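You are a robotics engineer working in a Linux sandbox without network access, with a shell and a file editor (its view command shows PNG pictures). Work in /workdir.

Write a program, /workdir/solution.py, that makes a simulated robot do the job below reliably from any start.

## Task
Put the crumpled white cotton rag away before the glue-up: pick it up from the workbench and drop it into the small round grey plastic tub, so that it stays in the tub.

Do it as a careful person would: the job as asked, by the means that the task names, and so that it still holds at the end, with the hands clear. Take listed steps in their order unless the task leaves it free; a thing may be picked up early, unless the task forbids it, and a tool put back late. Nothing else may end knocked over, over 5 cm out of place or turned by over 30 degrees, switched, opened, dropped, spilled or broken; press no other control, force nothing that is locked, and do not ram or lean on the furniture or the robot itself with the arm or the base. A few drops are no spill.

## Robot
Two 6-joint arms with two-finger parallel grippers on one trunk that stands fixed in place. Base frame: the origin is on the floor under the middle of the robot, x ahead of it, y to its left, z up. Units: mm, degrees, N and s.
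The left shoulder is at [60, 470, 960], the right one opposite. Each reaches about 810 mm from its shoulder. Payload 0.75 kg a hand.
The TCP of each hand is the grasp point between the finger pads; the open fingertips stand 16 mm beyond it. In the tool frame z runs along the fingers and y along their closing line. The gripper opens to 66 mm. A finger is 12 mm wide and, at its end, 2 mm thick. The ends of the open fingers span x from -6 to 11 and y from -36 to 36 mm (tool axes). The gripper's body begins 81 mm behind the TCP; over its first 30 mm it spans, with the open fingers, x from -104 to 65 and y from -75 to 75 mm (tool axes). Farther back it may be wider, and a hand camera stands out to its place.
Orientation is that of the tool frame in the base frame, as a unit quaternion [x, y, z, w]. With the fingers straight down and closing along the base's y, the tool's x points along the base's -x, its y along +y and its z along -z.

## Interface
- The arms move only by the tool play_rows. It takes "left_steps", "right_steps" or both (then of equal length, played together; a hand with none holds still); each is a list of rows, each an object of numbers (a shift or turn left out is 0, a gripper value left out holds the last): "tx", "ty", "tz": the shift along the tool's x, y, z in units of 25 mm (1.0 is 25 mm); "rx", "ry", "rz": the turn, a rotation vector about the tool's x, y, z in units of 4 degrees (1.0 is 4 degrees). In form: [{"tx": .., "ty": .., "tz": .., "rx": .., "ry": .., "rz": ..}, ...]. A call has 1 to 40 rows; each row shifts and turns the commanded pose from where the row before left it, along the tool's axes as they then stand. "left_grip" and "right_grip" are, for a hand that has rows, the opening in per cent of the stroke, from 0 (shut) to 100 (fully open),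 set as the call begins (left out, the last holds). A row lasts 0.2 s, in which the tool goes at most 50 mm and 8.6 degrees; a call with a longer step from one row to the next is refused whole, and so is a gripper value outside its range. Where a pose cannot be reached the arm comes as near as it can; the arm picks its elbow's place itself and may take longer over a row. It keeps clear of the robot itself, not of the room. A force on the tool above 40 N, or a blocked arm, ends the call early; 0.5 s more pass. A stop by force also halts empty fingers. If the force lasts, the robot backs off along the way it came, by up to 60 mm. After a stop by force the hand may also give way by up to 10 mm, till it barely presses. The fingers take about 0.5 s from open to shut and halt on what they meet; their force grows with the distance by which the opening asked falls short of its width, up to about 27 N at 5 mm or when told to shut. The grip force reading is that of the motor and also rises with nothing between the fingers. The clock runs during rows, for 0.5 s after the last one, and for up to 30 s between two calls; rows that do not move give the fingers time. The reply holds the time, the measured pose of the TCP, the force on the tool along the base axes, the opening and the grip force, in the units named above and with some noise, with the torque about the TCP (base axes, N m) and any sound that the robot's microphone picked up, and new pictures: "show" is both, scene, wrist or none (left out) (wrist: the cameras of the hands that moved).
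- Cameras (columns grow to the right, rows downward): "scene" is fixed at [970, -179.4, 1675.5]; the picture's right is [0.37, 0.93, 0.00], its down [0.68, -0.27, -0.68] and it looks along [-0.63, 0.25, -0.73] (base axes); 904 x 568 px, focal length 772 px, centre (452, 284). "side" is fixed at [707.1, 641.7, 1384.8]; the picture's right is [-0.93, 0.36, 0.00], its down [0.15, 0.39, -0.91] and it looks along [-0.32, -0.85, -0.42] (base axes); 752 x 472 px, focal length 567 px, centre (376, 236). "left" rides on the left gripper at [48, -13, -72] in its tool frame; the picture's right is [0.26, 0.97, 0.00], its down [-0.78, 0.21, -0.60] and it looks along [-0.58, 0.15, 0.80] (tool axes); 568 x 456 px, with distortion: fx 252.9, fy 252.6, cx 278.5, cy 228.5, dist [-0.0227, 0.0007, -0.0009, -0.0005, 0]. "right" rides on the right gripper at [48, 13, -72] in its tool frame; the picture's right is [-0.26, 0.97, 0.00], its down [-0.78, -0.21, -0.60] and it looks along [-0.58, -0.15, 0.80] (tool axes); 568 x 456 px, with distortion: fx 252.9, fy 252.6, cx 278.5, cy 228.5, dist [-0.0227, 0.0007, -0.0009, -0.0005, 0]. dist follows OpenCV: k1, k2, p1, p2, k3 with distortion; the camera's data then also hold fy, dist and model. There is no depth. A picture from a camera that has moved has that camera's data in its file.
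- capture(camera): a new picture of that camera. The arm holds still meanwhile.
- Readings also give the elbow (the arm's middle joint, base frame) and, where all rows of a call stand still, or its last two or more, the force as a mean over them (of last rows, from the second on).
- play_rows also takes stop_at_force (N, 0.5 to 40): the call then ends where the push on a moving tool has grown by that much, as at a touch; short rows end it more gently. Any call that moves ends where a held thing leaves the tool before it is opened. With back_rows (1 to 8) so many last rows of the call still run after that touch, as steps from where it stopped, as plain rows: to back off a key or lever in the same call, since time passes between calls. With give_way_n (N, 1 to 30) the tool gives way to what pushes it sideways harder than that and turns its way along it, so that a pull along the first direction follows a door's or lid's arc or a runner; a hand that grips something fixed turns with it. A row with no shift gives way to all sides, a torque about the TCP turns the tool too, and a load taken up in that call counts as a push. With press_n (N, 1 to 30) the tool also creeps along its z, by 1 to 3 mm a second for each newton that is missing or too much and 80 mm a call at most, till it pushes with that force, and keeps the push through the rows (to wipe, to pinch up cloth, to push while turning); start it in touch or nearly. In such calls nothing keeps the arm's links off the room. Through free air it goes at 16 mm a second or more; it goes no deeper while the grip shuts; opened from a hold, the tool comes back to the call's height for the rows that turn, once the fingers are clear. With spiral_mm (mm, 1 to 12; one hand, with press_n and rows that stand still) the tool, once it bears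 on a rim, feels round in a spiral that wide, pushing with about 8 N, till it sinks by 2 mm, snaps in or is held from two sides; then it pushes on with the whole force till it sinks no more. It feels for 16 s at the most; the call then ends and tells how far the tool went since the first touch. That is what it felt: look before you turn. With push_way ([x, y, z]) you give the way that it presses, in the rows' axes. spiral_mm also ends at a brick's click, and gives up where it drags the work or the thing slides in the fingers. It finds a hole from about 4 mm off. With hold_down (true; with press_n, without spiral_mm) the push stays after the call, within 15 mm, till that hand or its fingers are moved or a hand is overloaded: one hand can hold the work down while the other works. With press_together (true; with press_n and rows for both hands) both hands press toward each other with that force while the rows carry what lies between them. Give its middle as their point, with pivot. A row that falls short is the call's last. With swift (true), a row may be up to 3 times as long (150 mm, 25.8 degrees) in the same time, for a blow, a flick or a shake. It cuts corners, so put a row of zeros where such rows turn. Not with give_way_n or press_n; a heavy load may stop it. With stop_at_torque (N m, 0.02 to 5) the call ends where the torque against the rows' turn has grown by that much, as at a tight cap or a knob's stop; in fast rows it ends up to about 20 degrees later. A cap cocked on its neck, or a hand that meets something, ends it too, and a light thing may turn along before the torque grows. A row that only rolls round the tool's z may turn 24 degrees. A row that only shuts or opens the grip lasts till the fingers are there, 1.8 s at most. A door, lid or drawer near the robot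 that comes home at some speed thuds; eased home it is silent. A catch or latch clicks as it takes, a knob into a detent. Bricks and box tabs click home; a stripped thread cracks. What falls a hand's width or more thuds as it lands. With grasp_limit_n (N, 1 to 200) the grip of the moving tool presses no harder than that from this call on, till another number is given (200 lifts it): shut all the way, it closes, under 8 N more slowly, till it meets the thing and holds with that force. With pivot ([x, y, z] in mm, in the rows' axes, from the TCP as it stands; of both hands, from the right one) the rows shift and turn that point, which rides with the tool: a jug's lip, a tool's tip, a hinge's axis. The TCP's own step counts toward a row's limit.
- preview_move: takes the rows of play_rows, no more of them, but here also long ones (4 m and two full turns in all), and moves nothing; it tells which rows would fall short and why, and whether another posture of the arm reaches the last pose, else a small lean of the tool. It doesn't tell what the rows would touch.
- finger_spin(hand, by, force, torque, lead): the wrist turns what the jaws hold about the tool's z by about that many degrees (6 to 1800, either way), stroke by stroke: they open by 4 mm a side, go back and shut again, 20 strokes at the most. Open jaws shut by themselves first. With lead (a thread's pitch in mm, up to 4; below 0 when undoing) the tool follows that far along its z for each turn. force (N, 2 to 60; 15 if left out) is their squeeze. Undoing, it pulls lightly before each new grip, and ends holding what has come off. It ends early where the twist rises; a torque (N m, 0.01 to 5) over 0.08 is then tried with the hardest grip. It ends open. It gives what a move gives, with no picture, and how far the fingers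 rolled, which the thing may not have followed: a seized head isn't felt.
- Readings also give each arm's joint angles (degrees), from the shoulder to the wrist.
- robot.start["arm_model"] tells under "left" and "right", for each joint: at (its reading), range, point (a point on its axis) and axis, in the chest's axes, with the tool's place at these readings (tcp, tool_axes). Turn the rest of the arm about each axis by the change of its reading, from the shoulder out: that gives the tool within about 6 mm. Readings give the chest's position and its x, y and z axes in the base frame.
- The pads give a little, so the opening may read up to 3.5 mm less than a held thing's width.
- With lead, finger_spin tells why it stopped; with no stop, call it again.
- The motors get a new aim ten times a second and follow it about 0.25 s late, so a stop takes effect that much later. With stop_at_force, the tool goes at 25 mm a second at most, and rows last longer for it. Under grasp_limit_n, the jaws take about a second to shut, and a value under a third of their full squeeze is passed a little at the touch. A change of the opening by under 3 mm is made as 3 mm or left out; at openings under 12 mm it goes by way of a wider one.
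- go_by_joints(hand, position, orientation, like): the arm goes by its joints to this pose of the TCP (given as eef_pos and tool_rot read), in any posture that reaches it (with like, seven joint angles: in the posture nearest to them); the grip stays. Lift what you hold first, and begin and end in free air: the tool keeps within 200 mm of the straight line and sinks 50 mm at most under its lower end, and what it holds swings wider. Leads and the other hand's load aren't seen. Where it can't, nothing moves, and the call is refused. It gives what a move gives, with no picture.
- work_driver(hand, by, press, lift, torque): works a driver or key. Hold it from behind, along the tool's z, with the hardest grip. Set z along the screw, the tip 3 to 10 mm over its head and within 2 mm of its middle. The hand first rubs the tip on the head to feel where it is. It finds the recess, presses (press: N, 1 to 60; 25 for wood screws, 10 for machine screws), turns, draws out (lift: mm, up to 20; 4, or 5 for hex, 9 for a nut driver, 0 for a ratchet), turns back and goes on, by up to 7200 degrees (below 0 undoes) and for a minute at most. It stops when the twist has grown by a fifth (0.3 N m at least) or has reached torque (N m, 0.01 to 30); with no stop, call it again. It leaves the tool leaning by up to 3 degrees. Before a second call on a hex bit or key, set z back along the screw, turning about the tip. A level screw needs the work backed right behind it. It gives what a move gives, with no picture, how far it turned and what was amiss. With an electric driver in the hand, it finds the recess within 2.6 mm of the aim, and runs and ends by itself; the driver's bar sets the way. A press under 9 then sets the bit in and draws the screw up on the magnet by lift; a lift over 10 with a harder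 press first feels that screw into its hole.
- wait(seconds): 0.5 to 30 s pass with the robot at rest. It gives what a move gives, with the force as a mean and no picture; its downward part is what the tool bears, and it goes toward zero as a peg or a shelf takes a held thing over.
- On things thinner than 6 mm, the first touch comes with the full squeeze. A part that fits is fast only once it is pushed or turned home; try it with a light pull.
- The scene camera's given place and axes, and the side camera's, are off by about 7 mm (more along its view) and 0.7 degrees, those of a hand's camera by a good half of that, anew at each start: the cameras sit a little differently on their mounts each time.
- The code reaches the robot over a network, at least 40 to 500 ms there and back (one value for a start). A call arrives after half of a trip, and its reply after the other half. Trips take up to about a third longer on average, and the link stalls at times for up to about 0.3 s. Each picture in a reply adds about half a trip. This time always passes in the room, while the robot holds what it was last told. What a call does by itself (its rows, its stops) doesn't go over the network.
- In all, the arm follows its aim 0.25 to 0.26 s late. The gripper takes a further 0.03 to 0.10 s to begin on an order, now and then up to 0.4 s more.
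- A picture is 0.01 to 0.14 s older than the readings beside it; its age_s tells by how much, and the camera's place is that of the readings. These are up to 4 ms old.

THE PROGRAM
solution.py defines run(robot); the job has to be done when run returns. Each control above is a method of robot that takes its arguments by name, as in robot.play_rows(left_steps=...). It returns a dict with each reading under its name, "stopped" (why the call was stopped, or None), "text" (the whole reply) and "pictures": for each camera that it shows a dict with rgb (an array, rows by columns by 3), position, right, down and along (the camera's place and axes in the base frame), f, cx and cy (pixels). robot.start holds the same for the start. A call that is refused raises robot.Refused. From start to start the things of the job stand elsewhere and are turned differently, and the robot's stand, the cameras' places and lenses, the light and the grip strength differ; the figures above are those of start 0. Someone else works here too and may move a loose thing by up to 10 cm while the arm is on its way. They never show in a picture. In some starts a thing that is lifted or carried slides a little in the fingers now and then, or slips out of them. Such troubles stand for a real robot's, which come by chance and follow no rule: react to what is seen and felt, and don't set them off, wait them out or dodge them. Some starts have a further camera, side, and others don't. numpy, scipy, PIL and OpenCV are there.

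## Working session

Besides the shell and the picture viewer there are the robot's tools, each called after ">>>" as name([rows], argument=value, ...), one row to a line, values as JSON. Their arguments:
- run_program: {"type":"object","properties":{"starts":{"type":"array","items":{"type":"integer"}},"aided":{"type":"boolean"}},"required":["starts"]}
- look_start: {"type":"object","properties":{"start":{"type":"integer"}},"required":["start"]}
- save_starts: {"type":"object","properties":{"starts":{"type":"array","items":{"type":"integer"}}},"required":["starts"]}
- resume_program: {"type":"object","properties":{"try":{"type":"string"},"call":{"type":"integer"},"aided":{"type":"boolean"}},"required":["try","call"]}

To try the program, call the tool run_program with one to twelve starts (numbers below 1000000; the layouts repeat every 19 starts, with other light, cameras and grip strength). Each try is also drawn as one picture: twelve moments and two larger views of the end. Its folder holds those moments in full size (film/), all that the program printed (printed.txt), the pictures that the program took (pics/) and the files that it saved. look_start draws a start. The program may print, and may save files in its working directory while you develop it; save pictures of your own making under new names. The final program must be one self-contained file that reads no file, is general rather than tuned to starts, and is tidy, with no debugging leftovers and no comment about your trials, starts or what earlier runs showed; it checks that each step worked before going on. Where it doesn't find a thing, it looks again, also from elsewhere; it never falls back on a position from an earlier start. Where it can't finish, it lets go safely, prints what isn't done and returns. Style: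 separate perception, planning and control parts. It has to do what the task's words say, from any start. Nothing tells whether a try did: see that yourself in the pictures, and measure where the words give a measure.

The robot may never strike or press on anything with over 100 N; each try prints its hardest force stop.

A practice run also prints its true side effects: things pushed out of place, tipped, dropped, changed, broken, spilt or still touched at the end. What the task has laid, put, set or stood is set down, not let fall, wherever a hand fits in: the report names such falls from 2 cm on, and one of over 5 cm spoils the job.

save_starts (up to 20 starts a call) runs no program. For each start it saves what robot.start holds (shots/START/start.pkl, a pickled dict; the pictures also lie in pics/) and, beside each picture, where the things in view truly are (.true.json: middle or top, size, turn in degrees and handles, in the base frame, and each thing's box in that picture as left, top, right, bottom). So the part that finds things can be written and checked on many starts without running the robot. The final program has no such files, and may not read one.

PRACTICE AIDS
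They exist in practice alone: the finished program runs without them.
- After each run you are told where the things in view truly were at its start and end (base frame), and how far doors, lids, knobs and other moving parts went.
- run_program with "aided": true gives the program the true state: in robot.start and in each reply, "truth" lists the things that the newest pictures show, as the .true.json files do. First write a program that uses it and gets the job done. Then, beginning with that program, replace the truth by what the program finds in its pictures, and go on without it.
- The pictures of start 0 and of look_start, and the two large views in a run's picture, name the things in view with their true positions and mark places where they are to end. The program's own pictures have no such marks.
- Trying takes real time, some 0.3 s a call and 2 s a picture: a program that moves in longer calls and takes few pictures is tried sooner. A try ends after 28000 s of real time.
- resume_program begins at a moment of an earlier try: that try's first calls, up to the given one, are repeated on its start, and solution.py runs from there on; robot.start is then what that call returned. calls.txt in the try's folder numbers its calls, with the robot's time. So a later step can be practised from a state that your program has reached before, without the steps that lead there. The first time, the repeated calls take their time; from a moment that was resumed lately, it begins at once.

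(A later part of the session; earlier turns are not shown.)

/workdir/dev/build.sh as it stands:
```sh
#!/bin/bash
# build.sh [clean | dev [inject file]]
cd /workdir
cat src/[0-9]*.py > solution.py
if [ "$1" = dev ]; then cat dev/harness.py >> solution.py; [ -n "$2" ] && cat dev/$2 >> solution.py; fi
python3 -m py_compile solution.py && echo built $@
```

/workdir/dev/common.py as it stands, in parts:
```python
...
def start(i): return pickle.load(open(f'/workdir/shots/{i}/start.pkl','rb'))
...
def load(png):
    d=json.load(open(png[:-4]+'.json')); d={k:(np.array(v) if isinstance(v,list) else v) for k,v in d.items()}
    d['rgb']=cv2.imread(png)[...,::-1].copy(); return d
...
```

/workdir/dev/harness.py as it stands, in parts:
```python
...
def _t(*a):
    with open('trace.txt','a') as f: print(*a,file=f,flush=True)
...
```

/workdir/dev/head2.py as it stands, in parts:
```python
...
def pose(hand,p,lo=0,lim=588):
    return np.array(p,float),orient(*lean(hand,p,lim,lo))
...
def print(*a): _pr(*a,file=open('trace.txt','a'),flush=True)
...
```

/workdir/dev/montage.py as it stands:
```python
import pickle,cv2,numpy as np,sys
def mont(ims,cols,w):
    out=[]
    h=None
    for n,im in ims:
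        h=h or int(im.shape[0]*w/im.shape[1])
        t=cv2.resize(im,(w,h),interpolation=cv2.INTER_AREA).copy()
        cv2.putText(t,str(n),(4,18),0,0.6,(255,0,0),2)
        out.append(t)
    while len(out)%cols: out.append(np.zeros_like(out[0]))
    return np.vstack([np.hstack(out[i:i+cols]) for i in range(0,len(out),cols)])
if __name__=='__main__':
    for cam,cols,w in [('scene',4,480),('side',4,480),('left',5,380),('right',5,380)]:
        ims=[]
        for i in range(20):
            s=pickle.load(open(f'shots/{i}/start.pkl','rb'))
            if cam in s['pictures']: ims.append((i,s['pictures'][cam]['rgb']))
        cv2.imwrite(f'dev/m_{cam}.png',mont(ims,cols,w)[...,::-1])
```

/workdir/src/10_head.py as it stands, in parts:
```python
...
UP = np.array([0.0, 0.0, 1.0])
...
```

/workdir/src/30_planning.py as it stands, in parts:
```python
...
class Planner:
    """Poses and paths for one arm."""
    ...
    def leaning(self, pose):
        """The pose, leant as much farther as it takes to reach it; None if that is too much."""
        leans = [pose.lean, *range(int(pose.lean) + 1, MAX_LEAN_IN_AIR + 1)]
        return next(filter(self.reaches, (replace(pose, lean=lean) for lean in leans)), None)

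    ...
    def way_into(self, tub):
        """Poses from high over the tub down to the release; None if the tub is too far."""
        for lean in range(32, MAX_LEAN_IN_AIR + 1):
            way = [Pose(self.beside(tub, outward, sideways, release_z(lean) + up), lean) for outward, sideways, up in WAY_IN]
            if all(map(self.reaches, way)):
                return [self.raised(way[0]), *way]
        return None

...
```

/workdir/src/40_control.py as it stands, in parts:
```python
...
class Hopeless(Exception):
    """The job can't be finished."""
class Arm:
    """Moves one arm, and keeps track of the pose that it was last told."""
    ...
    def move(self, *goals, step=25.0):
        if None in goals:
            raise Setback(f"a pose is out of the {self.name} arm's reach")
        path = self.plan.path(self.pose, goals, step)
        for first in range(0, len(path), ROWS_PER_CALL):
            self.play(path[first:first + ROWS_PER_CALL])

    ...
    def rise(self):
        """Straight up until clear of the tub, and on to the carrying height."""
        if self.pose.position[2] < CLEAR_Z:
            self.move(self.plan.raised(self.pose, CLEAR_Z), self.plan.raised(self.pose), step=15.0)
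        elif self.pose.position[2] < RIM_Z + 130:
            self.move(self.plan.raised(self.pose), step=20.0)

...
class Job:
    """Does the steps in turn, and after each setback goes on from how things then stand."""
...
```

```bash
cd /workdir; cat dev/harness.py; cat dev/sumry.py; cat dev/t_in.py; cat dev/v_run.py; ls runs | tail -20
```

```text
# ---- DEV HARNESS
import pickle as _pk, traceback as _tb, sys as _sys, time as _time
_LOG=[]; _TR={}
def _t(*a):
    with open('trace.txt','a') as f: print(*a,file=f,flush=True)
def _who():
    f=_sys._getframe(2); n=[]
    while f:
        if f.f_code.co_name not in ('run','_run','play','move','work','next_step','travel','view','<module>','carry','<listcomp>','<genexpr>','w') and 'self' in f.f_locals and type(f.f_locals['self']).__name__ in('Job','Arm'): n.append(f.f_code.co_name)
        f=f.f_back
    return '/'.join(n[::-1])
def _note(tag,rep):
    for t in rep.get('truth') or []: _TR[t['name']]=t
    _LOG.append((tag,{k:(v if k!='pictures' else {c:{a:b for a,b in p.items() if a!='rgb'} for c,p in v.items()}) for k,v in rep.items()},dict(_TR)))
def _truth():
    if 'cotton rag' not in _TR or 'duct end cap' not in _TR: return ''
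    r=_TR['cotton rag']; t=_TR['duct end cap']['centre']
    return f"TRUE rag {r['centre']} top {r['top_z']} tub {t[:2]} corners {[(round(float(np.hypot(c[0]-t[0],c[1]-t[1]))),int(c[2])) for c in r['own_corners']]}"
class _Proxy:
    def __init__(s,r): s._r=r; s.start=r.start; s.Refused=r.Refused; _note('start',r.start); _t('start',_truth())
    def __getattr__(s,name):
        def w(**kw):
            who=_who(); rep=getattr(s._r,name)(**kw); _note(who,rep)
            if name=='capture': _t('   cap',kw['camera'],who,_truth())
            else:
                h=kw.get('hand') or ('left' if 'left_steps' in kw else 'right'); a=[a for a in _JOB[0].arms if a.name==h][0]
                ex=[l for l in rep['text'].split('\n') if l and not l.startswith(('left_','right_','chest','time','left joints','right joints','stopped'))]
                f=_sys._getframe(1); c=f.f_locals['poses'][-1]; R=a.plan.rotation(c); st=np.linalg.norm(c.position-R.apply([0,0,200])-a.plan.shoulder)
                ex=[l for l in ex if not l.startswith('stops so far')]
                _t(h[0],len(kw[h+'_steps']),who,'t',rep['time'],'cmd',np.round(c.position),'err',np.round(np.array(rep[h+'_eef_pos'])-c.position),'ang',[round(float(x)) for x in (c.lean,c.side_lean,c.roll)],'st',round(st),'F',np.round(rep[h+'_wrist_force']),'w',rep[h+'_width'],rep['stopped'] or '',ex or '')
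            return rep
        return w
_JOB=[None]
_init=Job.__init__
def _ji(self,robot): _JOB[0]=self; _init(self,robot)
Job.__init__=_ji
def _wrap(name,fmt):
    f=globals()[name]
    def g(*a,**k):
        r=f(*a,**k); _t('      ',name,a[0].name,'->',fmt(r) if r is not None else None); return r
    globals()[name]=g
_wrap('find_tub',lambda r:f"{r.centre.round()} tilt {r.tilt.round(1)} seen {r.seen.mean():.2f}")
_wrap('find_rags',lambda rs:[f"{r.centre.round()} area {len(r.cells)*4} score {r.score:.2f}" for r in rs[:3]])
_wrap('look_into',str)
_si=Setback.__init__
def _sb(self,*a): _t('!! SETBACK',*a); Exception.__init__(self,*a)
Setback.__init__=_sb
_run=run
def run(robot):
    rng=np.random.default_rng(int(abs(robot.start['pictures']['scene']['position'][0])*10))
    if '_inject' in globals(): _inject(robot,rng)
    try: _run(_Proxy(robot))
    except Exception: _t(_tb.format_exc()); raise
    finally: _pk.dump(_LOG,open('log.pkl','wb'))
from common import *
import re
for d in sorted(sum([glob.glob('/workdir/runs/'+p) for p in sys.argv[1:]],[])):
    T=open(d+'/trace.txt').read().split('\n')
    ins=[l for l in T if 'inspect/follow_tub' in l and 'cap scene' in l]
    look=[re.sub(r'np\.|array|Contents|_','',l.split('->')[1]) for l in T if 'look_into' in l]
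    F=max([np.linalg.norm([float(x) for x in re.search(r'F \[(.*?)\]',l).group(1).split()]) for l in T if ' F [' in l])
    def fmt(l):
        m=re.search(r'rag \[(.*?)\] top (\S+) tub \[(.*?)\] corners (.*)',l)
        if not m: return ''
        r=np.array(eval(m.group(1))); t=np.array(eval(m.group(3)))
        return f"tub {t.astype(int)} d {np.hypot(*(r[:2]-t)):.0f} z {r[2]:.0f} top {m.group(2)} {m.group(4)}"
    print(d.split('/')[-1],'F %.0f'%F,[l for l in T if l.startswith('INJ')],[l[11:70] for l in T if l.startswith('!!')])
    for a,b in zip(ins,look+['']*9): print('     ',fmt(a),b[:60])
from common import *
exec(''.join(open(f).read() for f in sorted(glob.glob('/workdir/src/[12]*.py'))))
ims=[]
pats=[a for a in sys.argv[1:] if a[0]!='-']
for d in sorted(sum([glob.glob('/workdir/runs/'+p) for p in pats],[])):
    n=0
    for tag,c,p,tr,rep in runpics(d):
        if not(tag=='top' or tag.startswith('inspect/close')) or 'duct end cap' not in tr: continue
        n+=1
        if n>2: break
        v=View(c,p); t=np.array(tr['duct end cap']['centre']); rim=find_tub(v,t); D={}
        k=look_into(v,rim,D)
        print(d[-11:],c,'filled' if k.filled else 'empty',k.overhang is not None,'folds %.2f run %.1f'%(D['folds'],D['run'].max()),rim.tilt.round(),rim.centre[2].round(),rim.seen.mean().round(2))
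        im=cv2.resize(p['rgb'],None,fx=2,fy=2)
        radii,ex,st=rim_edges(v,rim,6)
        dots(im,v.project(rim.points(radii[:,None]))[st>0,0]*2+.5,(0,255,0),1)
        uv=v.project(rim.points([TUB_OUTER+8,TUB_OUTER+14,TUB_OUTER]))*2+.5
        dots(im,uv[:,2],(255,0,255),1)
        dots(im,uv[D['covered'],1],(255,0,0),2)
        q=(v.project(rim.centre)*2).astype(int); im=np.pad(im,((200,200),(200,200),(0,0)))[q[1]+20:q[1]+380,q[0]+20:q[0]+380]
        ims.append((d[-7:]+' '+c,im))
save('a',mont(ims[:20],5,360))
from common import *
# v_run.py dir filter... : crops about the tub
ims=[]
d='/workdir/runs/'+sys.argv[1]
for tag,c,p,tr,rep in runpics(d):
    if not any(f in tag+':'+c for f in sys.argv[2:]): continue
    im=p['rgb']
    if c in('scene','side') and 'duct end cap' in tr:
        q=proj(p,np.array(tr['duct end cap']['centre'])+[0,0,50]).astype(int); im=np.pad(im,((300,300),(300,300),(0,0)))[q[1]+300-152:q[1]+300+152,q[0]+300-190:q[0]+300+190]
    ims.append((os.path.basename(p['file'])[:-4]+' '+tag[-22:],cv2.resize(im,(568,456))))
save('a',mont(ims[:12],4,450))
013_start120
013_start121
013_start122
013_start123
013_start124
013_start125
013_start126
013_start127
013_start128
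013_start129
013_start130
013_start131
014_start124
014_start133
014_start134
014_start135
014_start136
014_start137
014_start138
014_start142
```

```bash
cd /workdir; cat dev/common.py; python3 - <<'E'
import pickle,glob,json
import numpy as np
for s in range(40,60):
    d=pickle.load(open(f'shots/{s}/start.pkl','rb'))
    T=json.load(open(glob.glob(f'shots/{s}/pics/*scene.true.json')[0])) if glob.glob(f'shots/{s}/pics/*scene.true.json') else None
    T=T if isinstance(T,list) else T.get('things',T)
    t={x['name']:x['centre'] for x in T}
    print(s,s%19,list(d['pictures']),d['pictures']['scene']['position'],t.get('cotton rag'),t.get('duct end cap'))
E
for d in runs/01[234]_*; do echo -n "$(basename $d | cut -c10-):$(grep -c 'cap side' $d/trace.txt) "; done
```

```text
import pickle,json,glob,cv2,numpy as np,os,sys
sys.path.insert(0,'/workdir'); sys.path.insert(0,'/workdir/dev')
from montage import mont
def start(i): return pickle.load(open(f'/workdir/shots/{i}/start.pkl','rb'))
def truth(i):
    th={}
    for f in glob.glob(f'/workdir/shots/{i}/pics/*.true.json'):
        for t in json.load(open(f))['things']: th[t['name']]=t
    return th
def load(png):
    d=json.load(open(png[:-4]+'.json')); d={k:(np.array(v) if isinstance(v,list) else v) for k,v in d.items()}
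    d['rgb']=cv2.imread(png)[...,::-1].copy(); return d
def proj(c,P):
    d=np.asarray(P,float)-c['position']; z=d@c['along']
    x=d@c['right']/z; y=d@c['down']/z
    if 'dist' in c:
        k1,k2,p1,p2,k3=c['dist']; r=x*x+y*y; k=1+k1*r+k2*r*r+k3*r**3
        x,y=x*k+2*p1*x*y+p2*(r+2*x*x),y*k+p1*(r+2*y*y)+2*p2*x*y
    return np.stack([c['f']*x+c['cx'],c.get('fy',c['f'])*y+c['cy']],-1)
def save(n,im): cv2.imwrite(f'/workdir/dev/{n}.png',np.ascontiguousarray(im[...,::-1]))
def runpics(d):
    """list of (tag, cam name, picture dict, truth dict, reply)"""
    L=pickle.load(open(d+'/log.pkl','rb')); out=[]
    files={}
    for f in sorted(glob.glob(d+'/pics/*.png')): files.setdefault(f.split('_')[-1][:-4],[]).append(f)
    for tag,rep,tr in L:
        for c,p in rep.get('pictures',{}).items():
            f=files[c].pop(0); q=dict(p); q['rgb']=cv2.imread(f)[...,::-1].copy(); q['file']=f
            out.append((tag,c,q,tr,rep))
    return out
def ring(c,r=56.5,z=965,n=60):
    a=np.linspace(0,2*np.pi,n,endpoint=False)
    return np.stack([c[0]+r*np.cos(a),c[1]+r*np.sin(a),0*a+z],-1)
def dots(im,uv,col=(255,0,0),r=1):
    for p in uv:
        if np.all(np.abs(p)<3000): cv2.circle(im,(int(round(p[0])),int(round(p[1]))),r,col,-1)
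40 2 ['scene', 'right', 'left', 'side'] [ 995.5  380.9 1477.6] [684.0, 117.0, 910.0] [450.0, -104.0, 933.0]
41 3 ['scene', 'right', 'left', 'side'] [1044.8  267.9 1508.9] [684.0, 117.0, 910.0] [515.0, -73.0, 933.0]
42 4 ['scene', 'right', 'left', 'side'] [ 975.   115.5 1663.8] [684.0, 117.0, 910.0] [425.0, -146.0, 933.0]
43 5 ['scene', 'right', 'left', 'side'] [ 917.3 -422.4 1631.4] [734.0, 167.0, 910.0] [503.0, -101.0, 933.0]
44 6 ['scene', 'right', 'left', 'side'] [1033.2  -93.2 1575. ] [684.0, 67.0, 910.0] [583.0, -62.0, 933.0]
45 7 ['scene', 'right', 'left', 'side'] [ 667.2  490.4 1685.1] [684.0, 167.0, 910.0] [437.0, -113.0, 933.0]
46 8 ['scene', 'right', 'left', 'side'] [ 787.9  557.8 2004.6] [684.0, 117.0, 910.0] [469.0, -97.0, 933.0]
47 9 ['scene', 'right', 'left', 'side'] [ 669.5  660.7 1527. ] [734.0, 167.0, 910.0] [508.0, -5.0, 933.0]
48 10 ['scene', 'right', 'left', 'side'] [1069.2  139.5 1619.3] [734.0, 167.0, 910.0] [531.0, -47.0, 933.0]
49 11 ['scene', 'right', 'left', 'side'] [ 376.2 -685.6 1804.5] [684.0, 217.0, 910.0] [463.0, -32.0, 933.0]
50 12 ['scene', 'right', 'left', 'side'] [ 636.3  463.9 1694.9] [684.0, 117.0, 910.0] [468.0, -50.0, 933.0]
51 13 ['scene', 'right', 'left', 'side'] [ 656.2 -587.3 1617.7] [734.0, 167.0, 910.0] [501.0, -116.0, 933.0]
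52 14 ['scene', 'right', 'left', 'side'] [ 818.5 -663.2 1724.8] [684.0, 167.0, 910.0] [397.0, -52.0, 933.0]
53 15 ['scene', 'right', 'left', 'side'] [ 903.4  515.4 1487.9] [684.0, 167.0, 910.0] [446.0, -104.0, 933.0]
54 16 ['scene', 'right', 'left', 'side'] [ 934.2 -457.4 1549. ] [684.0, 67.0, 910.0] [408.0, -145.0, 933.0]
55 17 ['scene', 'right', 'left', 'side'] [1324.1  -39.5 1841. ] [684.0, 217.0, 910.0] [539.0, -76.0, 933.0]
56 18 ['scene', 'right', 'left', 'side'] [1058.9   -3.5 1555.8] [684.0, 117.0, 910.0] [487.0, 39.0, 933.0]
57 0 ['scene', 'right', 'left', 'side'] [ 712.6 -546.7 1646.9] [684.0, 117.0, 910.0] [464.0, -127.0, 933.0]
58 1 ['scene', 'right', 'left', 'side'] [ 788.6  548.1 1609.6] [734.0, 167.0, 910.0] [513.0, -15.0, 933.0]
59 2 ['scene', 'right', 'left', 'side'] [ 987.1 -378.4 1524.2] [684.0, 117.0, 910.0] [450.0, -104.0, 933.0]
114:2 115:1 116:1 117:1 118:1 119:1 120:1 121:1 122:1 123:1 124:1 125:1 126:1 127:1 128:1 129:1 130:1 131:5 124:1 133:2 134:1 135:2 136:1 137:1 138:2 142:1 
```

```bash
cd /workdir; python3 - <<'E'
import pickle
print([s for s in range(100) if 'side' not in pickle.load(open(f'shots/{s}/start.pkl','rb'))['pictures']])
E
cat > dev/inj_faults.py <<'E'
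_FAULT={995.5:'drop_mid',1044.8:'drop_over',975.0:'empty',1033.2:'force',667.2:'relay',787.9:'noside',1069.2:'hopeless',376.2:'drop_near',636.3:'noside+drop_mid',656.2:'relay',818.5:'drop_rim',903.4:'drop_rim'}
def _inject(robot,rng):
    x=robot.start['pictures']['scene']['position'][0]
    kind=_FAULT[min(_FAULT,key=lambda k:abs(k-x))]; _t('INJECT',kind)
    n=[0]; put=Job.put_in_tub
    def secret_drop(arm):
        arm.robot._r.play_rows(**{arm.name+'_steps':[{}]*3,arm.name+'_grip':60})
        arm.robot._r.play_rows(**{arm.name+'_steps':[{}]*3,arm.name+'_grip':0})
    if 'noside' in kind: robot.start['pictures'].pop('side')
    if 'drop' in kind:
        def p(self,arm):
            n[0]+=1
            if n[0]==1:
                arm.rise(); way=arm.plan.way_into(self.tub); a=arm.pose.position; b=way[0].position; d=np.linalg.norm((a-b)[:2])
                back={'drop_mid':d*0.65,'drop_over':0,'drop_near':95,'drop_rim':45}[kind.split('+')[-1]]
                arm.move(arm.plan.leaning(replace(way[0],position=b+(a-b)*back/d)))
                secret_drop(arm)
            return put(self,arm)
        Job.put_in_tub=p
    if kind in('empty','force'):
        pinch=Arm.pinch
        def q(self,pose):
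            n[0]+=1
            if n[0]==1: pose=self.plan.leaning(replace(pose,position=pose.position+(UP*70 if kind=='empty' else -UP*75)))
            return pinch(self,pose)
        Arm.pinch=q
    if kind=='relay':
        way=Planner.way_into
        Planner.way_into=lambda self,tub: None if self.shoulder[1]>0 else way(self,tub)
    if kind=='hopeless':
        def p(self,arm): arm.rise(); raise Hopeless('injected')
        Job.put_in_tub=p
E
dev/build.sh dev inj_faults.py
```

```text
[]
built dev inj_faults.py
```

>>> run_program(starts=[40,41,42,44,45,46,48,49,50,51,52,53], aided=true)

```text
start 40: the program ran to its end; ended at 105 s after 57 calls; force stops 0; side effects: none; picture: runs/015_start40/film.png
truly, at the start (base frame, mm): cotton rag middle [684.0, 117.0, 910.0], its own corners [[767.0, 98.0, 901.0], [660.0, 55.0, 901.0], [625.0, 62.0, 903.0], [651.0, 153.0, 901.0]], 44% lying open; duct end cap middle [450.0, -104.0, 933.0], turned 178.0 degrees; tape measure middle [600.0, -300.0, 933.0], turned -140.0 degrees
truly, at the end (base frame, mm): cotton rag middle [454.0, -114.0, 926.0], its own corners [[453.0, -145.0, 905.0], [443.0, -155.0, 913.0], [410.0, -135.0, 911.0], [438.0, -92.0, 905.0]], 24% lying open; duct end cap middle [450.0, -104.0, 933.0], turned 178.0 degrees; tape measure middle [600.0, -300.0, 933.0], turned -140.0 degrees
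Setback: the rag slipped out.
The rag lies in the tub.

start 41: the program ran to its end; ended at 554 s after 313 calls; force stops 0; side effects: none; picture: runs/015_start41/film.png
truly, at the start (base frame, mm): cotton rag middle [684.0, 117.0, 910.0], its own corners [[767.0, 98.0, 901.0], [660.0, 56.0, 901.0], [625.0, 63.0, 903.0], [651.0, 153.0, 901.0]], 44% lying open; duct end cap middle [515.0, -73.0, 933.0], turned 174.0 degrees; tape measure middle [600.0, -300.0, 933.0], turned -140.0 degrees
truly, at the end (base frame, mm): cotton rag middle [497.0, -57.0, 932.0], its own corners [[503.0, -89.0, 905.0], [478.0, -111.0, 948.0], [467.0, -99.0, 976.0], [502.0, -21.0, 967.0]], 26% lying open; duct end cap middle [515.0, -73.0, 933.0], turned 174.0 degrees; tape measure middle [600.0, -300.0, 933.0], turned -140.0 degrees
Setback: the rag slipped out.
Setback: the rag was not where the hand looked.
Setback: the rag was not where the hand looked.
Setback: the rag was not found.
Setback: the rag was not where the hand looked.
Setback: the rag was not where the hand looked.
Setback: the rag was not where the hand looked.
Not done: the rag is not known to be in the tub, as the rag was not found.

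start 42: the program ran to its end; ended at 103 s after 52 calls; force stops 0; side effects: none; picture: runs/015_start42/film.png
truly, at the start (base frame, mm): cotton rag middle [684.0, 117.0, 910.0], its own corners [[767.0, 98.0, 901.0], [660.0, 55.0, 901.0], [625.0, 62.0, 903.0], [651.0, 153.0, 901.0]], 44% lying open; duct end cap middle [425.0, -146.0, 933.0], turned 175.0 degrees; tape measure middle [600.0, -300.0, 933.0], turned -140.0 degrees
truly, at the end (base frame, mm): cotton rag middle [426.0, -154.0, 927.0], its own corners [[468.0, -164.0, 905.0], [420.0, -191.0, 905.0], [375.0, -160.0, 921.0], [433.0, -104.0, 905.0]], 25% lying open; duct end cap middle [425.0, -146.0, 933.0], turned 175.0 degrees; tape measure middle [600.0, -300.0, 933.0], turned -140.0 degrees
Setback: the fingers came up empty.
The rag lies in the tub.

start 44: the program ran to its end; ended at 93 s after 48 calls; force stops 1, the hardest at 40 N; side effects: none; picture: runs/015_start44/film.png
truly, at the start (base frame, mm): cotton rag middle [684.0, 67.0, 910.0], its own corners [[767.0, 48.0, 901.0], [660.0, 5.0, 901.0], [625.0, 12.0, 903.0], [651.0, 103.0, 901.0]], 44% lying open; duct end cap middle [583.0, -62.0, 933.0], turned -98.0 degrees
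truly, at the end (base frame, mm): cotton rag middle [610.0, -83.0, 951.0], its own corners [[618.0, -106.0, 912.0], [618.0, -68.0, 905.0], [545.0, -95.0, 911.0], [579.0, -48.0, 960.0]], 23% lying open; duct end cap middle [583.0, -62.0, 933.0], turned -98.0 degrees
Setback: stopped in row 13 (left hand): the force on the tool passed its limit at 40 N (the readings are from after the stop); the commanded pose is now the measured one.
The rag lies in the tub.

start 45: the program ran to its end; ended at 397 s after 227 calls; force stops 10, the hardest at 40 N; side effects: none; picture: runs/015_start45/film.png
truly, at the start (base frame, mm): cotton rag middle [684.0, 167.0, 910.0], its own corners [[767.0, 148.0, 901.0], [660.0, 105.0, 901.0], [625.0, 112.0, 903.0], [651.0, 203.0, 901.0]], 44% lying open; duct end cap middle [437.0, -113.0, 933.0], turned -30.0 degrees; tape measure middle [600.0, -250.0, 933.0], turned -140.0 degrees
truly, at the end (base frame, mm): cotton rag middle [396.0, 138.0, 915.0], its own corners [[406.0, 157.0, 901.0], [355.0, 154.0, 901.0], [321.0, 152.0, 904.0], [382.0, 164.0, 936.0]], 33% lying open; duct end cap middle [437.0, -116.0, 933.0], turned -28.0 degrees; tape measure middle [600.0, -250.0, 933.0], turned -140.0 degrees
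Setback: stopped in row 14 (right hand): the force on the tool passed its limit at 40 N (the readings are from after the stop) (hand on the other arm); the commanded pose is now the measured one.
Setback: stopped in row 15 (right hand): the force on the tool passed its limit at 40 N (the readings are from after the stop) (hand on the other arm); the commanded pose is now the measured one.
Setback: stopped in row 6 (right hand): the force on the tool passed its limit at 40 N (the readings are from after the stop) (hand on the other arm); the commanded pose is now the measured one.
Setback: the fingers came up empty.
Setback: stopped in row 15 (right hand): the force on the tool passed its limit at 40 N (the readings are from after the stop) (hand on the other arm); the commanded pose is now the measured one.
Setback: stopped in row 7 (right hand): the force on the tool passed its limit at 40 N (the readings are from after the stop) (hand on the other arm); the commanded pose is now the measured one.
Setback: stopped in row 15 (right hand): the force on the tool passed its limit at 40 N (the readings are from after the stop) (hand on the other arm); the commanded pose is now the measured one.
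Setback: the fingers came up empty.
Setback: the fingers came up empty.
Setback: stopped in row 7 (right hand): the force on the tool passed its limit at 40 N (the readings are from after the stop) (hand on the other arm); the commanded pose is now the measured one.
Setback: stopped in row 3 (right hand): the force on the tool passed its limit at 40 N (the readings are from after the stop) (hand on the other arm); the commanded pose is now the measured one.
Setback: the right arm is off its path.
Setback: stopped in row 4 (right hand): the force on the tool passed its limit at 40 N (the readings are from after the stop) (hand on the other arm); the commanded pose is now the measured one.
Setback: the right arm is off its path.
Setback: the left arm is off its path.
Setback: the left arm is off its path.
Setback: the left arm is off its path.
Setback: stopped in row 7 (right hand): the force on the tool passed its limit at 40 N (the readings are from after the stop) (hand on the other arm); the commanded pose is now the measured one.
Not done: the rag is not known to be in the tub, as there were too many setbacks.

start 46: the program ran to its end; ended at 68 s after 32 calls; force stops 0; side effects: none; picture: runs/015_start46/film.png
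truly, at the start (base frame, mm): cotton rag middle [684.0, 117.0, 910.0], its own corners [[767.0, 98.0, 901.0], [660.0, 56.0, 901.0], [625.0, 63.0, 903.0], [651.0, 153.0, 901.0]], 44% lying open; duct end cap middle [469.0, -97.0, 933.0], turned -160.0 degrees; tape measure middle [600.0, -300.0, 933.0], turned -140.0 degrees
truly, at the end (base frame, mm): cotton rag middle [471.0, -109.0, 929.0], its own corners [[470.0, -106.0, 905.0], [442.0, -127.0, 905.0], [420.0, -98.0, 936.0], [449.0, -78.0, 929.0]], 27% lying open; duct end cap middle [469.0, -97.0, 933.0], turned -160.0 degrees; tape measure middle [600.0, -300.0, 933.0], turned -140.0 degrees
The rag lies in the tub.

start 48: the program ran to its end; ended at 46 s after 24 calls; force stops 0; side effects: none; picture: runs/015_start48/film.png
truly, at the start (base frame, mm): cotton rag middle [734.0, 167.0, 910.0], its own corners [[817.0, 148.0, 901.0], [710.0, 105.0, 901.0], [675.0, 112.0, 903.0], [701.0, 203.0, 901.0]], 44% lying open; duct end cap middle [531.0, -47.0, 933.0], turned 157.0 degrees
truly, at the end (base frame, mm): cotton rag middle [732.0, 153.0, 909.0], its own corners [[810.0, 103.0, 904.0], [701.0, 111.0, 902.0], [665.0, 126.0, 903.0], [716.0, 201.0, 901.0]], 47% lying open; duct end cap middle [531.0, -47.0, 933.0], turned 157.0 degrees
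Not done: the rag is not known to be in the tub, as injected.

start 49: the program ran to its end; ended at 113 s after 58 calls; force stops 0; side effects: none; picture: runs/015_start49/film.png
truly, at the start (base frame, mm): cotton rag middle [684.0, 217.0, 910.0], its own corners [[767.0, 198.0, 901.0], [660.0, 156.0, 901.0], [625.0, 163.0, 903.0], [651.0, 253.0, 901.0]], 44% lying open; duct end cap middle [463.0, -32.0, 933.0], turned -91.0 degrees; glue brush middle [600.0, -520.0, 993.0], turned 179.0 degrees; brush tin middle [600.0, -540.0, 945.0], turned -180.0 degrees; beech tenon middle [588.0, -479.0, 906.0], turned -27.0 degrees; beech tenon middle [588.0, -446.0, 906.0], turned 12.0 degrees; beech tenon middle [588.0, -406.0, 906.0], turned -46.0 degrees; beech tenon middle [588.0, -373.0, 906.0], turned 93.0 degrees; glue dish middle [605.0, -645.0, 916.0], turned 180.0 degrees
truly, at the end (base frame, mm): cotton rag middle [471.0, -36.0, 925.0], its own corners [[466.0, -20.0, 910.0], [459.0, 7.0, 905.0], [450.0, -47.0, 905.0], [453.0, -21.0, 908.0]], 20% lying open; duct end cap middle [463.0, -32.0, 933.0], turned -91.0 degrees; glue brush middle [600.0, -520.0, 993.0], turned 179.0 degrees; brush tin middle [600.0, -540.0, 945.0], turned -180.0 degrees; beech tenon middle [588.0, -479.0, 906.0], turned -27.0 degrees; beech tenon middle [588.0, -446.0, 906.0], turned 12.0 degrees; beech tenon middle [588.0, -406.0, 906.0], turned -46.0 degrees; beech tenon middle [588.0, -373.0, 906.0], turned 93.0 degrees; glue dish middle [605.0, -645.0, 916.0], turned 180.0 degrees; glue bottle middle [600.0, -745.0, 979.0], turned -110.0 degrees
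Setback: the rag slipped out.
The rag lies in the tub.

start 50: the program ran to its end; ended at 116 s after 55 calls; force stops 0; side effects: none; picture: runs/015_start50/film.png
truly, at the start (base frame, mm): cotton rag middle [684.0, 117.0, 910.0], its own corners [[767.0, 98.0, 901.0], [660.0, 55.0, 901.0], [625.0, 62.0, 903.0], [651.0, 153.0, 901.0]], 44% lying open; duct end cap middle [468.0, -50.0, 933.0], turned 87.0 degrees; tape measure middle [600.0, -300.0, 933.0], turned -140.0 degrees
truly, at the end (base frame, mm): cotton rag middle [473.0, -56.0, 919.0], its own corners [[472.0, -94.0, 908.0], [447.0, -91.0, 905.0], [423.0, -75.0, 914.0], [457.0, -14.0, 924.0]], 28% lying open; duct end cap middle [468.0, -50.0, 933.0], turned 87.0 degrees; tape measure middle [600.0, -300.0, 933.0], turned -140.0 degrees
Setback: the rag slipped out.
The rag lies in the tub.

start 51: the program ran to its end; ended at 347 s after 175 calls; force stops 6, the hardest at 40 N; side effects: none; picture: runs/015_start51/film.png
truly, at the start (base frame, mm): cotton rag middle [734.0, 167.0, 910.0], its own corners [[817.0, 148.0, 901.0], [710.0, 106.0, 901.0], [675.0, 113.0, 903.0], [701.0, 203.0, 901.0]], 44% lying open; duct end cap middle [501.0, -116.0, 933.0], turned -178.0 degrees
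truly, at the end (base frame, mm): cotton rag middle [423.0, 99.0, 910.0], its own corners [[414.0, 70.0, 901.0], [365.0, 82.0, 901.0], [353.0, 76.0, 905.0], [407.0, 126.0, 915.0]], 34% lying open; duct end cap middle [501.0, -116.0, 933.0], turned -178.0 degrees
Setback: stopped in row 15 (right hand): the force on the tool passed its limit at 40 N (the readings are from after the stop) (hand on the other arm); the commanded pose is now the measured one.
Setback: stopped in row 15 (right hand): the force on the tool passed its limit at 40 N (the readings are from after the stop) (hand on the other arm); the commanded pose is now the measured one.
Setback: stopped in row 15 (right hand): the force on the tool passed its limit at 40 N (the readings are from after the stop) (hand on the other arm); the commanded pose is now the measured one.
Setback: stopped in row 7 (right hand): the force on the tool passed its limit at 40 N (the readings are from after the stop) (hand on the other arm); the commanded pose is now the measured one.
Setback: stopped in row 4 (right hand): the force on the tool passed its limit at 40 N (the readings are from after the stop) (hand on the other arm); the commanded pose is now the measured one.
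Setback: stopped in row 5 (right hand): the force on the tool passed its limit at 40 N (the readings are from after the stop); the commanded pose is now the measured one.
Setback: the rag was not where the hand looked.
Setback: the left arm is off its path.
Setback: the left arm is off its path.
Setback: the left arm is off its path.
Setback: the left arm is off its path.
Setback: the left arm is off its path.
Setback: the left arm is off its path.
Setback: the left arm is off its path.
Setback: the left arm is off its path.
Setback: the left arm is off its path.
Setback: the left arm is off its path.
Not done: the rag is not known to be in the tub, as there were too many setbacks.

start 52: the program ran to its end; ended at 225 s after 118 calls; force stops 0; side effects: none; picture: runs/015_start52/film.png
truly, at the start (base frame, mm): cotton rag middle [684.0, 167.0, 910.0], its own corners [[767.0, 148.0, 901.0], [660.0, 106.0, 901.0], [625.0, 113.0, 903.0], [651.0, 203.0, 901.0]], 44% lying open; duct end cap middle [397.0, -52.0, 933.0], turned -160.0 degrees; glue brush middle [600.0, -570.0, 993.0], turned 179.0 degrees; beech tenon middle [588.0, -456.0, 906.0], turned -46.0 degrees; beech tenon middle [588.0, -496.0, 906.0], turned 12.0 degrees; beech tenon middle [588.0, -423.0, 906.0], turned 93.0 degrees; beech tenon middle [588.0, -529.0, 906.0], turned -27.0 degrees; brush tin middle [600.0, -590.0, 945.0], turned -180.0 degrees; tape measure middle [600.0, -250.0, 933.0], turned -140.0 degrees
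truly, at the end (base frame, mm): cotton rag middle [402.0, -59.0, 924.0], its own corners [[412.0, -100.0, 911.0], [353.0, -65.0, 937.0], [357.0, -77.0, 923.0], [374.0, -10.0, 905.0]], 26% lying open; duct end cap middle [397.0, -52.0, 933.0], turned -160.0 degrees; glue brush middle [600.0, -570.0, 993.0], turned 179.0 degrees; beech tenon middle [588.0, -456.0, 906.0], turned -46.0 degrees; beech tenon middle [588.0, -496.0, 906.0], turned 12.0 degrees; beech tenon middle [588.0, -423.0, 906.0], turned 93.0 degrees; beech tenon middle [588.0, -529.0, 906.0], turned -27.0 degrees; brush tin middle [600.0, -590.0, 945.0], turned -180.0 degrees; tape measure middle [600.0, -250.0, 933.0], turned -140.0 degrees; glue dish middle [605.0, -695.0, 916.0], turned 180.0 degrees
Setback: the rag slipped out.
Setback: the fingers came up empty.
Setback: the fingers came up empty.
Setback: the fingers came up empty.
The rag lies in the tub.

start 53: the program ran to its end; ended at 123 s after 52 calls; force stops 0; side effects: none; picture: runs/015_start53/film.png
truly, at the start (base frame, mm): cotton rag middle [684.0, 167.0, 910.0], its own corners [[767.0, 148.0, 901.0], [660.0, 106.0, 901.0], [625.0, 113.0, 903.0], [651.0, 203.0, 901.0]], 44% lying open; duct end cap middle [446.0, -104.0, 933.0], turned 50.0 degrees; tape measure middle [600.0, -250.0, 933.0], turned -140.0 degrees
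truly, at the end (base frame, mm): cotton rag middle [465.0, -111.0, 928.0], its own corners [[415.0, -85.0, 906.0], [471.0, -137.0, 905.0], [450.0, -138.0, 905.0], [478.0, -119.0, 912.0]], 22% lying open; duct end cap middle [445.0, -107.0, 933.0], turned 51.0 degrees; tape measure middle [600.0, -250.0, 933.0], turned -140.0 degrees
Setback: the rag slipped out.
The rag lies in the tub.
```

```bash
cd /workdir/dev; python3 sumry.py '015*' | cut -c1-260; python3 t_in.py 015_start41 015_start44 015_start52 015_start53
```

```text
015_start40 F 29 ['INJECT drop_mid'] ['the rag slipped out']
      tub [ 450 -104] d 202 z 907 top 928.0 [(204, 901), (134, 902), (128, 903), (239, 901)]  (filled=False, overhang=None)
      tub [ 450 -104] d 11 z 926 top 964.0 [(41, 905), (51, 913), (51, 911), (17, 905)]  (filled=True, overhang=None)
015_start41 F 29 ['INJECT drop_over'] ['the rag slipped out', 'the rag was not where the hand looked', 'the rag was not where the hand looked', 'the rag was not found', 'the rag was not where the hand looked', 'the rag was not where the hand looked', 'the rag 
      tub [515 -73] d 24 z 932 top 989.0 [(20, 905), (53, 948), (55, 976), (54, 967)]  (filled=False, overhang=None)
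      tub [515 -73] d 24 z 932 top 989.0 [(20, 905), (53, 948), (55, 976), (54, 967)]  (filled=False, overhang=None)
      tub [515 -73] d 24 z 932 top 989.0 [(20, 905), (53, 948), (55, 976), (54, 967)]  (filled=False, overhang=None)
      tub [515 -73] d 24 z 932 top 989.0 [(20, 905), (53, 948), (55, 976), (54, 967)]  (filled=False, overhang=None)
      tub [515 -73] d 24 z 932 top 989.0 [(20, 905), (53, 948), (55, 976), (54, 967)]  (filled=False, overhang=None)
      tub [515 -73] d 24 z 932 top 989.0 [(20, 905), (53, 948), (55, 976), (54, 967)]  (filled=False, overhang=None)
      tub [515 -73] d 24 z 932 top 989.0 [(20, 905), (53, 948), (55, 976), (54, 967)]  (filled=False, overhang=None)
015_start42 F 28 ['INJECT empty'] ['the fingers came up empty']
      tub [ 425 -146] d 369 z 910 top 939.0 [(420, 901), (309, 901), (289, 903), (375, 901)]  (filled=False, overhang=None)
      tub [ 425 -146] d 8 z 927 top 968.0 [(47, 905), (45, 905), (52, 921), (43, 905)]  (filled=True, overhang=None)
015_start44 F 31 ['INJECT force'] ['stopped in row 13 (left hand): the force on the tool passed']
      tub [583 -62] d 164 z 910 top 939.0 [(215, 901), (102, 901), (85, 903), (179, 901)]  (filled=False, overhang=None)
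      tub [583 -62] d 34 z 951 top 995.0 [(56, 912), (36, 905), (50, 911), (15, 960)]  (filled=True, overhang=None)
015_start45 F 38 ['INJECT relay'] ['stopped in row 14 (right hand): the force on the tool passe', 'stopped in row 15 (right hand): the force on the tool passe', 'stopped in row 6 (right hand): the force on the tool passed', 'the fingers came up empty', 'stoppe
      tub [ 437 -113] d 254 z 915 top 947.0 [(272, 901), (279, 901), (289, 904), (282, 936)]  (filled=False, overhang=None)
      tub [ 437 -113] d 254 z 915 top 947.0 [(272, 901), (279, 901), (289, 904), (282, 936)]  (filled=False, overhang=None)
      tub [ 437 -113] d 254 z 915 top 947.0 [(272, 901), (279, 901), (289, 904), (282, 936)]  (filled=False, overhang=None)
      tub [ 437 -113] d 254 z 915 top 947.0 [(272, 901), (279, 901), (289, 904), (282, 936)]  (filled=False, overhang=([-0.81915204,  0.57357644,  0.    
      tub [ 437 -113] d 254 z 915 top 947.0 [(272, 901), (279, 901), (289, 904), (282, 936)]  (filled=False, overhang=None)
      tub [ 437 -113] d 254 z 915 top 947.0 [(272, 901), (279, 901), (289, 904), (282, 936)]  (filled=False, overhang=None)
      tub [ 437 -113] d 254 z 915 top 947.0 [(272, 901), (279, 901), (289, 904), (282, 936)]  (filled=False, overhang=None)
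      tub [ 437 -113] d 254 z 915 top 947.0 [(272, 901), (279, 901), (289, 904), (282, 936)]  (filled=False, overhang=([-0.90630779,  0.42261826,  0.    
      tub [ 437 -116] d 257 z 915 top 947.0 [(275, 901), (282, 901), (292, 904), (285, 936)]  (filled=False, overhang=([-0.8660254,  0.5      ,  0.      
      tub [ 437 -116] d 257 z 915 top 947.0 [(275, 901), (282, 901), (292, 904), (285, 936)]  (filled=False, overhang=None)
      tub [ 437 -116] d 257 z 915 top 947.0 [(275, 901), (282, 901), (292, 904), (285, 936)]  (filled=False, overhang=None)
      tub [ 437 -116] d 257 z 915 top 947.0 [(275, 901), (282, 901), (292, 904), (285, 936)]  (filled=False, overhang=([-0.93969262,  0.34202014,  0.    
      tub [ 437 -116] d 257 z 915 top 947.0 [(275, 901), (282, 901), (292, 904), (285, 936)]  (filled=False, overhang=None)
015_start46 F 29 ['INJECT noside'] []
      tub [469 -97] d 12 z 929 top 966.0 [(9, 905), (40, 905), (49, 936), (28, 929)]  (filled=True, overhang=None)
015_start48 F 35 ['INJECT hopeless'] []
015_start49 F 31 ['INJECT drop_near'] ['the rag slipped out']
      tub [463 -32] d 103 z 913 top 942.0 [(173, 901), (82, 901), (63, 906), (130, 910)]  (filled=False, overhang=None)
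      tub [463 -32] d 9 z 925 top 959.0 [(12, 910), (39, 905), (20, 905), (15, 908)]  (filled=True, overhang=None)
015_start50 F 31 ['INJECT noside+drop_mid'] ['the rag slipped out']
      tub [468 -50] d 177 z 907 top 926.0 [(193, 903), (109, 901), (98, 905), (196, 901)]  (filled=False, overhang=None)
      tub [468 -50] d 8 z 919 top 954.0 [(44, 908), (46, 905), (51, 914), (38, 924)]  (filled=True, overhang=None)
015_start51 F 35 ['INJECT relay'] ['stopped in row 15 (right hand): the force on the tool passe', 'stopped in row 15 (right hand): the force on the tool passe', 'stopped in row 15 (right hand): the force on the tool passe', 'stopped in row 7 (right hand): the 
      tub [ 501 -116] d 229 z 910 top 934.0 [(205, 901), (240, 901), (242, 905), (260, 915)]  (filled=False, overhang=None)
      tub [ 501 -116] d 229 z 910 top 934.0 [(205, 901), (240, 901), (242, 905), (260, 915)]  (filled=False, overhang=None)
      tub [ 501 -116] d 229 z 910 top 934.0 [(205, 901), (240, 901), (242, 905), (260, 915)]  (filled=False, overhang=None)
      tub [ 501 -116] d 229 z 910 top 934.0 [(205, 901), (240, 901), (242, 905), (260, 915)]  (filled=False, overhang=None)
      tub [ 501 -116] d 229 z 910 top 934.0 [(205, 901), (240, 901), (242, 905), (260, 915)]  (filled=False, overhang=None)
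      tub [ 501 -116] d 229 z 910 top 934.0 [(205, 901), (240, 901), (242, 905), (260, 915)]  (filled=False, overhang=None)
      tub [ 501 -116] d 229 z 910 top 934.0 [(205, 901), (240, 901), (242, 905), (260, 915)]  (filled=False, overhang=None)
      tub [ 501 -116] d 229 z 910 top 934.0 [(205, 901), (240, 901), (242, 905), (260, 915)]  (filled=False, overhang=None)
      tub [ 501 -116] d 229 z 910 top 934.0 [(205, 901), (240, 901), (242, 905), (260, 915)]  (filled=False, overhang=None)
      tub [ 501 -116] d 229 z 910 top 934.0 [(205, 901), (240, 901), (242, 905), (260, 915)]  (filled=False, overhang=None)
      tub [ 501 -116] d 229 z 910 top 934.0 [(205, 901), (240, 901), (242, 905), (260, 915)] 
      tub [ 501 -116] d 229 z 910 top 934.0 [(205, 901), (240, 901), (242, 905), (260, 915)] 
      tub [ 501 -116] d 229 z 910 top 934.0 [(205, 901), (240, 901), (242, 905), (260, 915)] 
015_start52 F 28 ['INJECT drop_rim'] ['the rag slipped out', 'the fingers came up empty', 'the fingers came up empty', 'the fingers came up empty']
      tub [397 -52] d 62 z 942 top 982.0 [(69, 905), (30, 939), (24, 956), (117, 942)]  (filled=False, overhang=([6.123234e-17, 1.000000e+00, 0.000
      tub [397 -52] d 62 z 942 top 983.0 [(70, 905), (30, 939), (24, 956), (117, 942)]  (filled=False, overhang=([6.123234e-17, 1.000000e+00, 0.000
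      tub [397 -52] d 62 z 942 top 983.0 [(70, 905), (30, 939), (24, 956), (116, 942)]  (filled=False, overhang=([6.123234e-17, 1.000000e+00, 0.000
      tub [397 -52] d 75 z 921 top 979.0 [(69, 905), (68, 979), (98, 906), (136, 902)]  (filled=False, overhang=None)
      tub [397 -52] d 9 z 924 top 963.0 [(50, 911), (46, 937), (47, 923), (48, 905)]  (filled=True, overhang=None)
015_start53 F 29 ['INJECT drop_rim'] ['the rag slipped out']
      tub [ 446 -104] d 55 z 943 top 975.0 [(108, 901), (51, 960), (33, 905), (93, 917)]  (filled=False, overhang=([0.17364818, 0.98480775, 0.       
      tub [ 445 -107] d 20 z 928 top 973.0 [(37, 906), (40, 905), (31, 905), (35, 912)]  (filled=True, overhang=None)
015_start41 right empty False folds 0.26 run 0.2 [-3.  4.] 963.0 0.88
015_start41 right empty False folds 0.26 run 0.2 [-2.  4.] 965.0 0.88
015_start44 right empty False folds 0.04 run 0.0 [ 3. -2.] 955.0 1.0
015_start44 right filled False folds 0.32 run 0.4 [2. 0.] 961.0 0.88
015_start52 right empty True folds 0.17 run 1.0 [1. 0.] 964.0 0.83
015_start52 right empty True folds 0.17 run 1.0 [0. 0.] 972.0 0.81
015_start53 right empty True folds 0.20 run 1.0 [1. 0.] 960.0 0.75
015_start53 right filled False folds 0.38 run 0.0 [ 1. -0.] 968.0 0.95
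```

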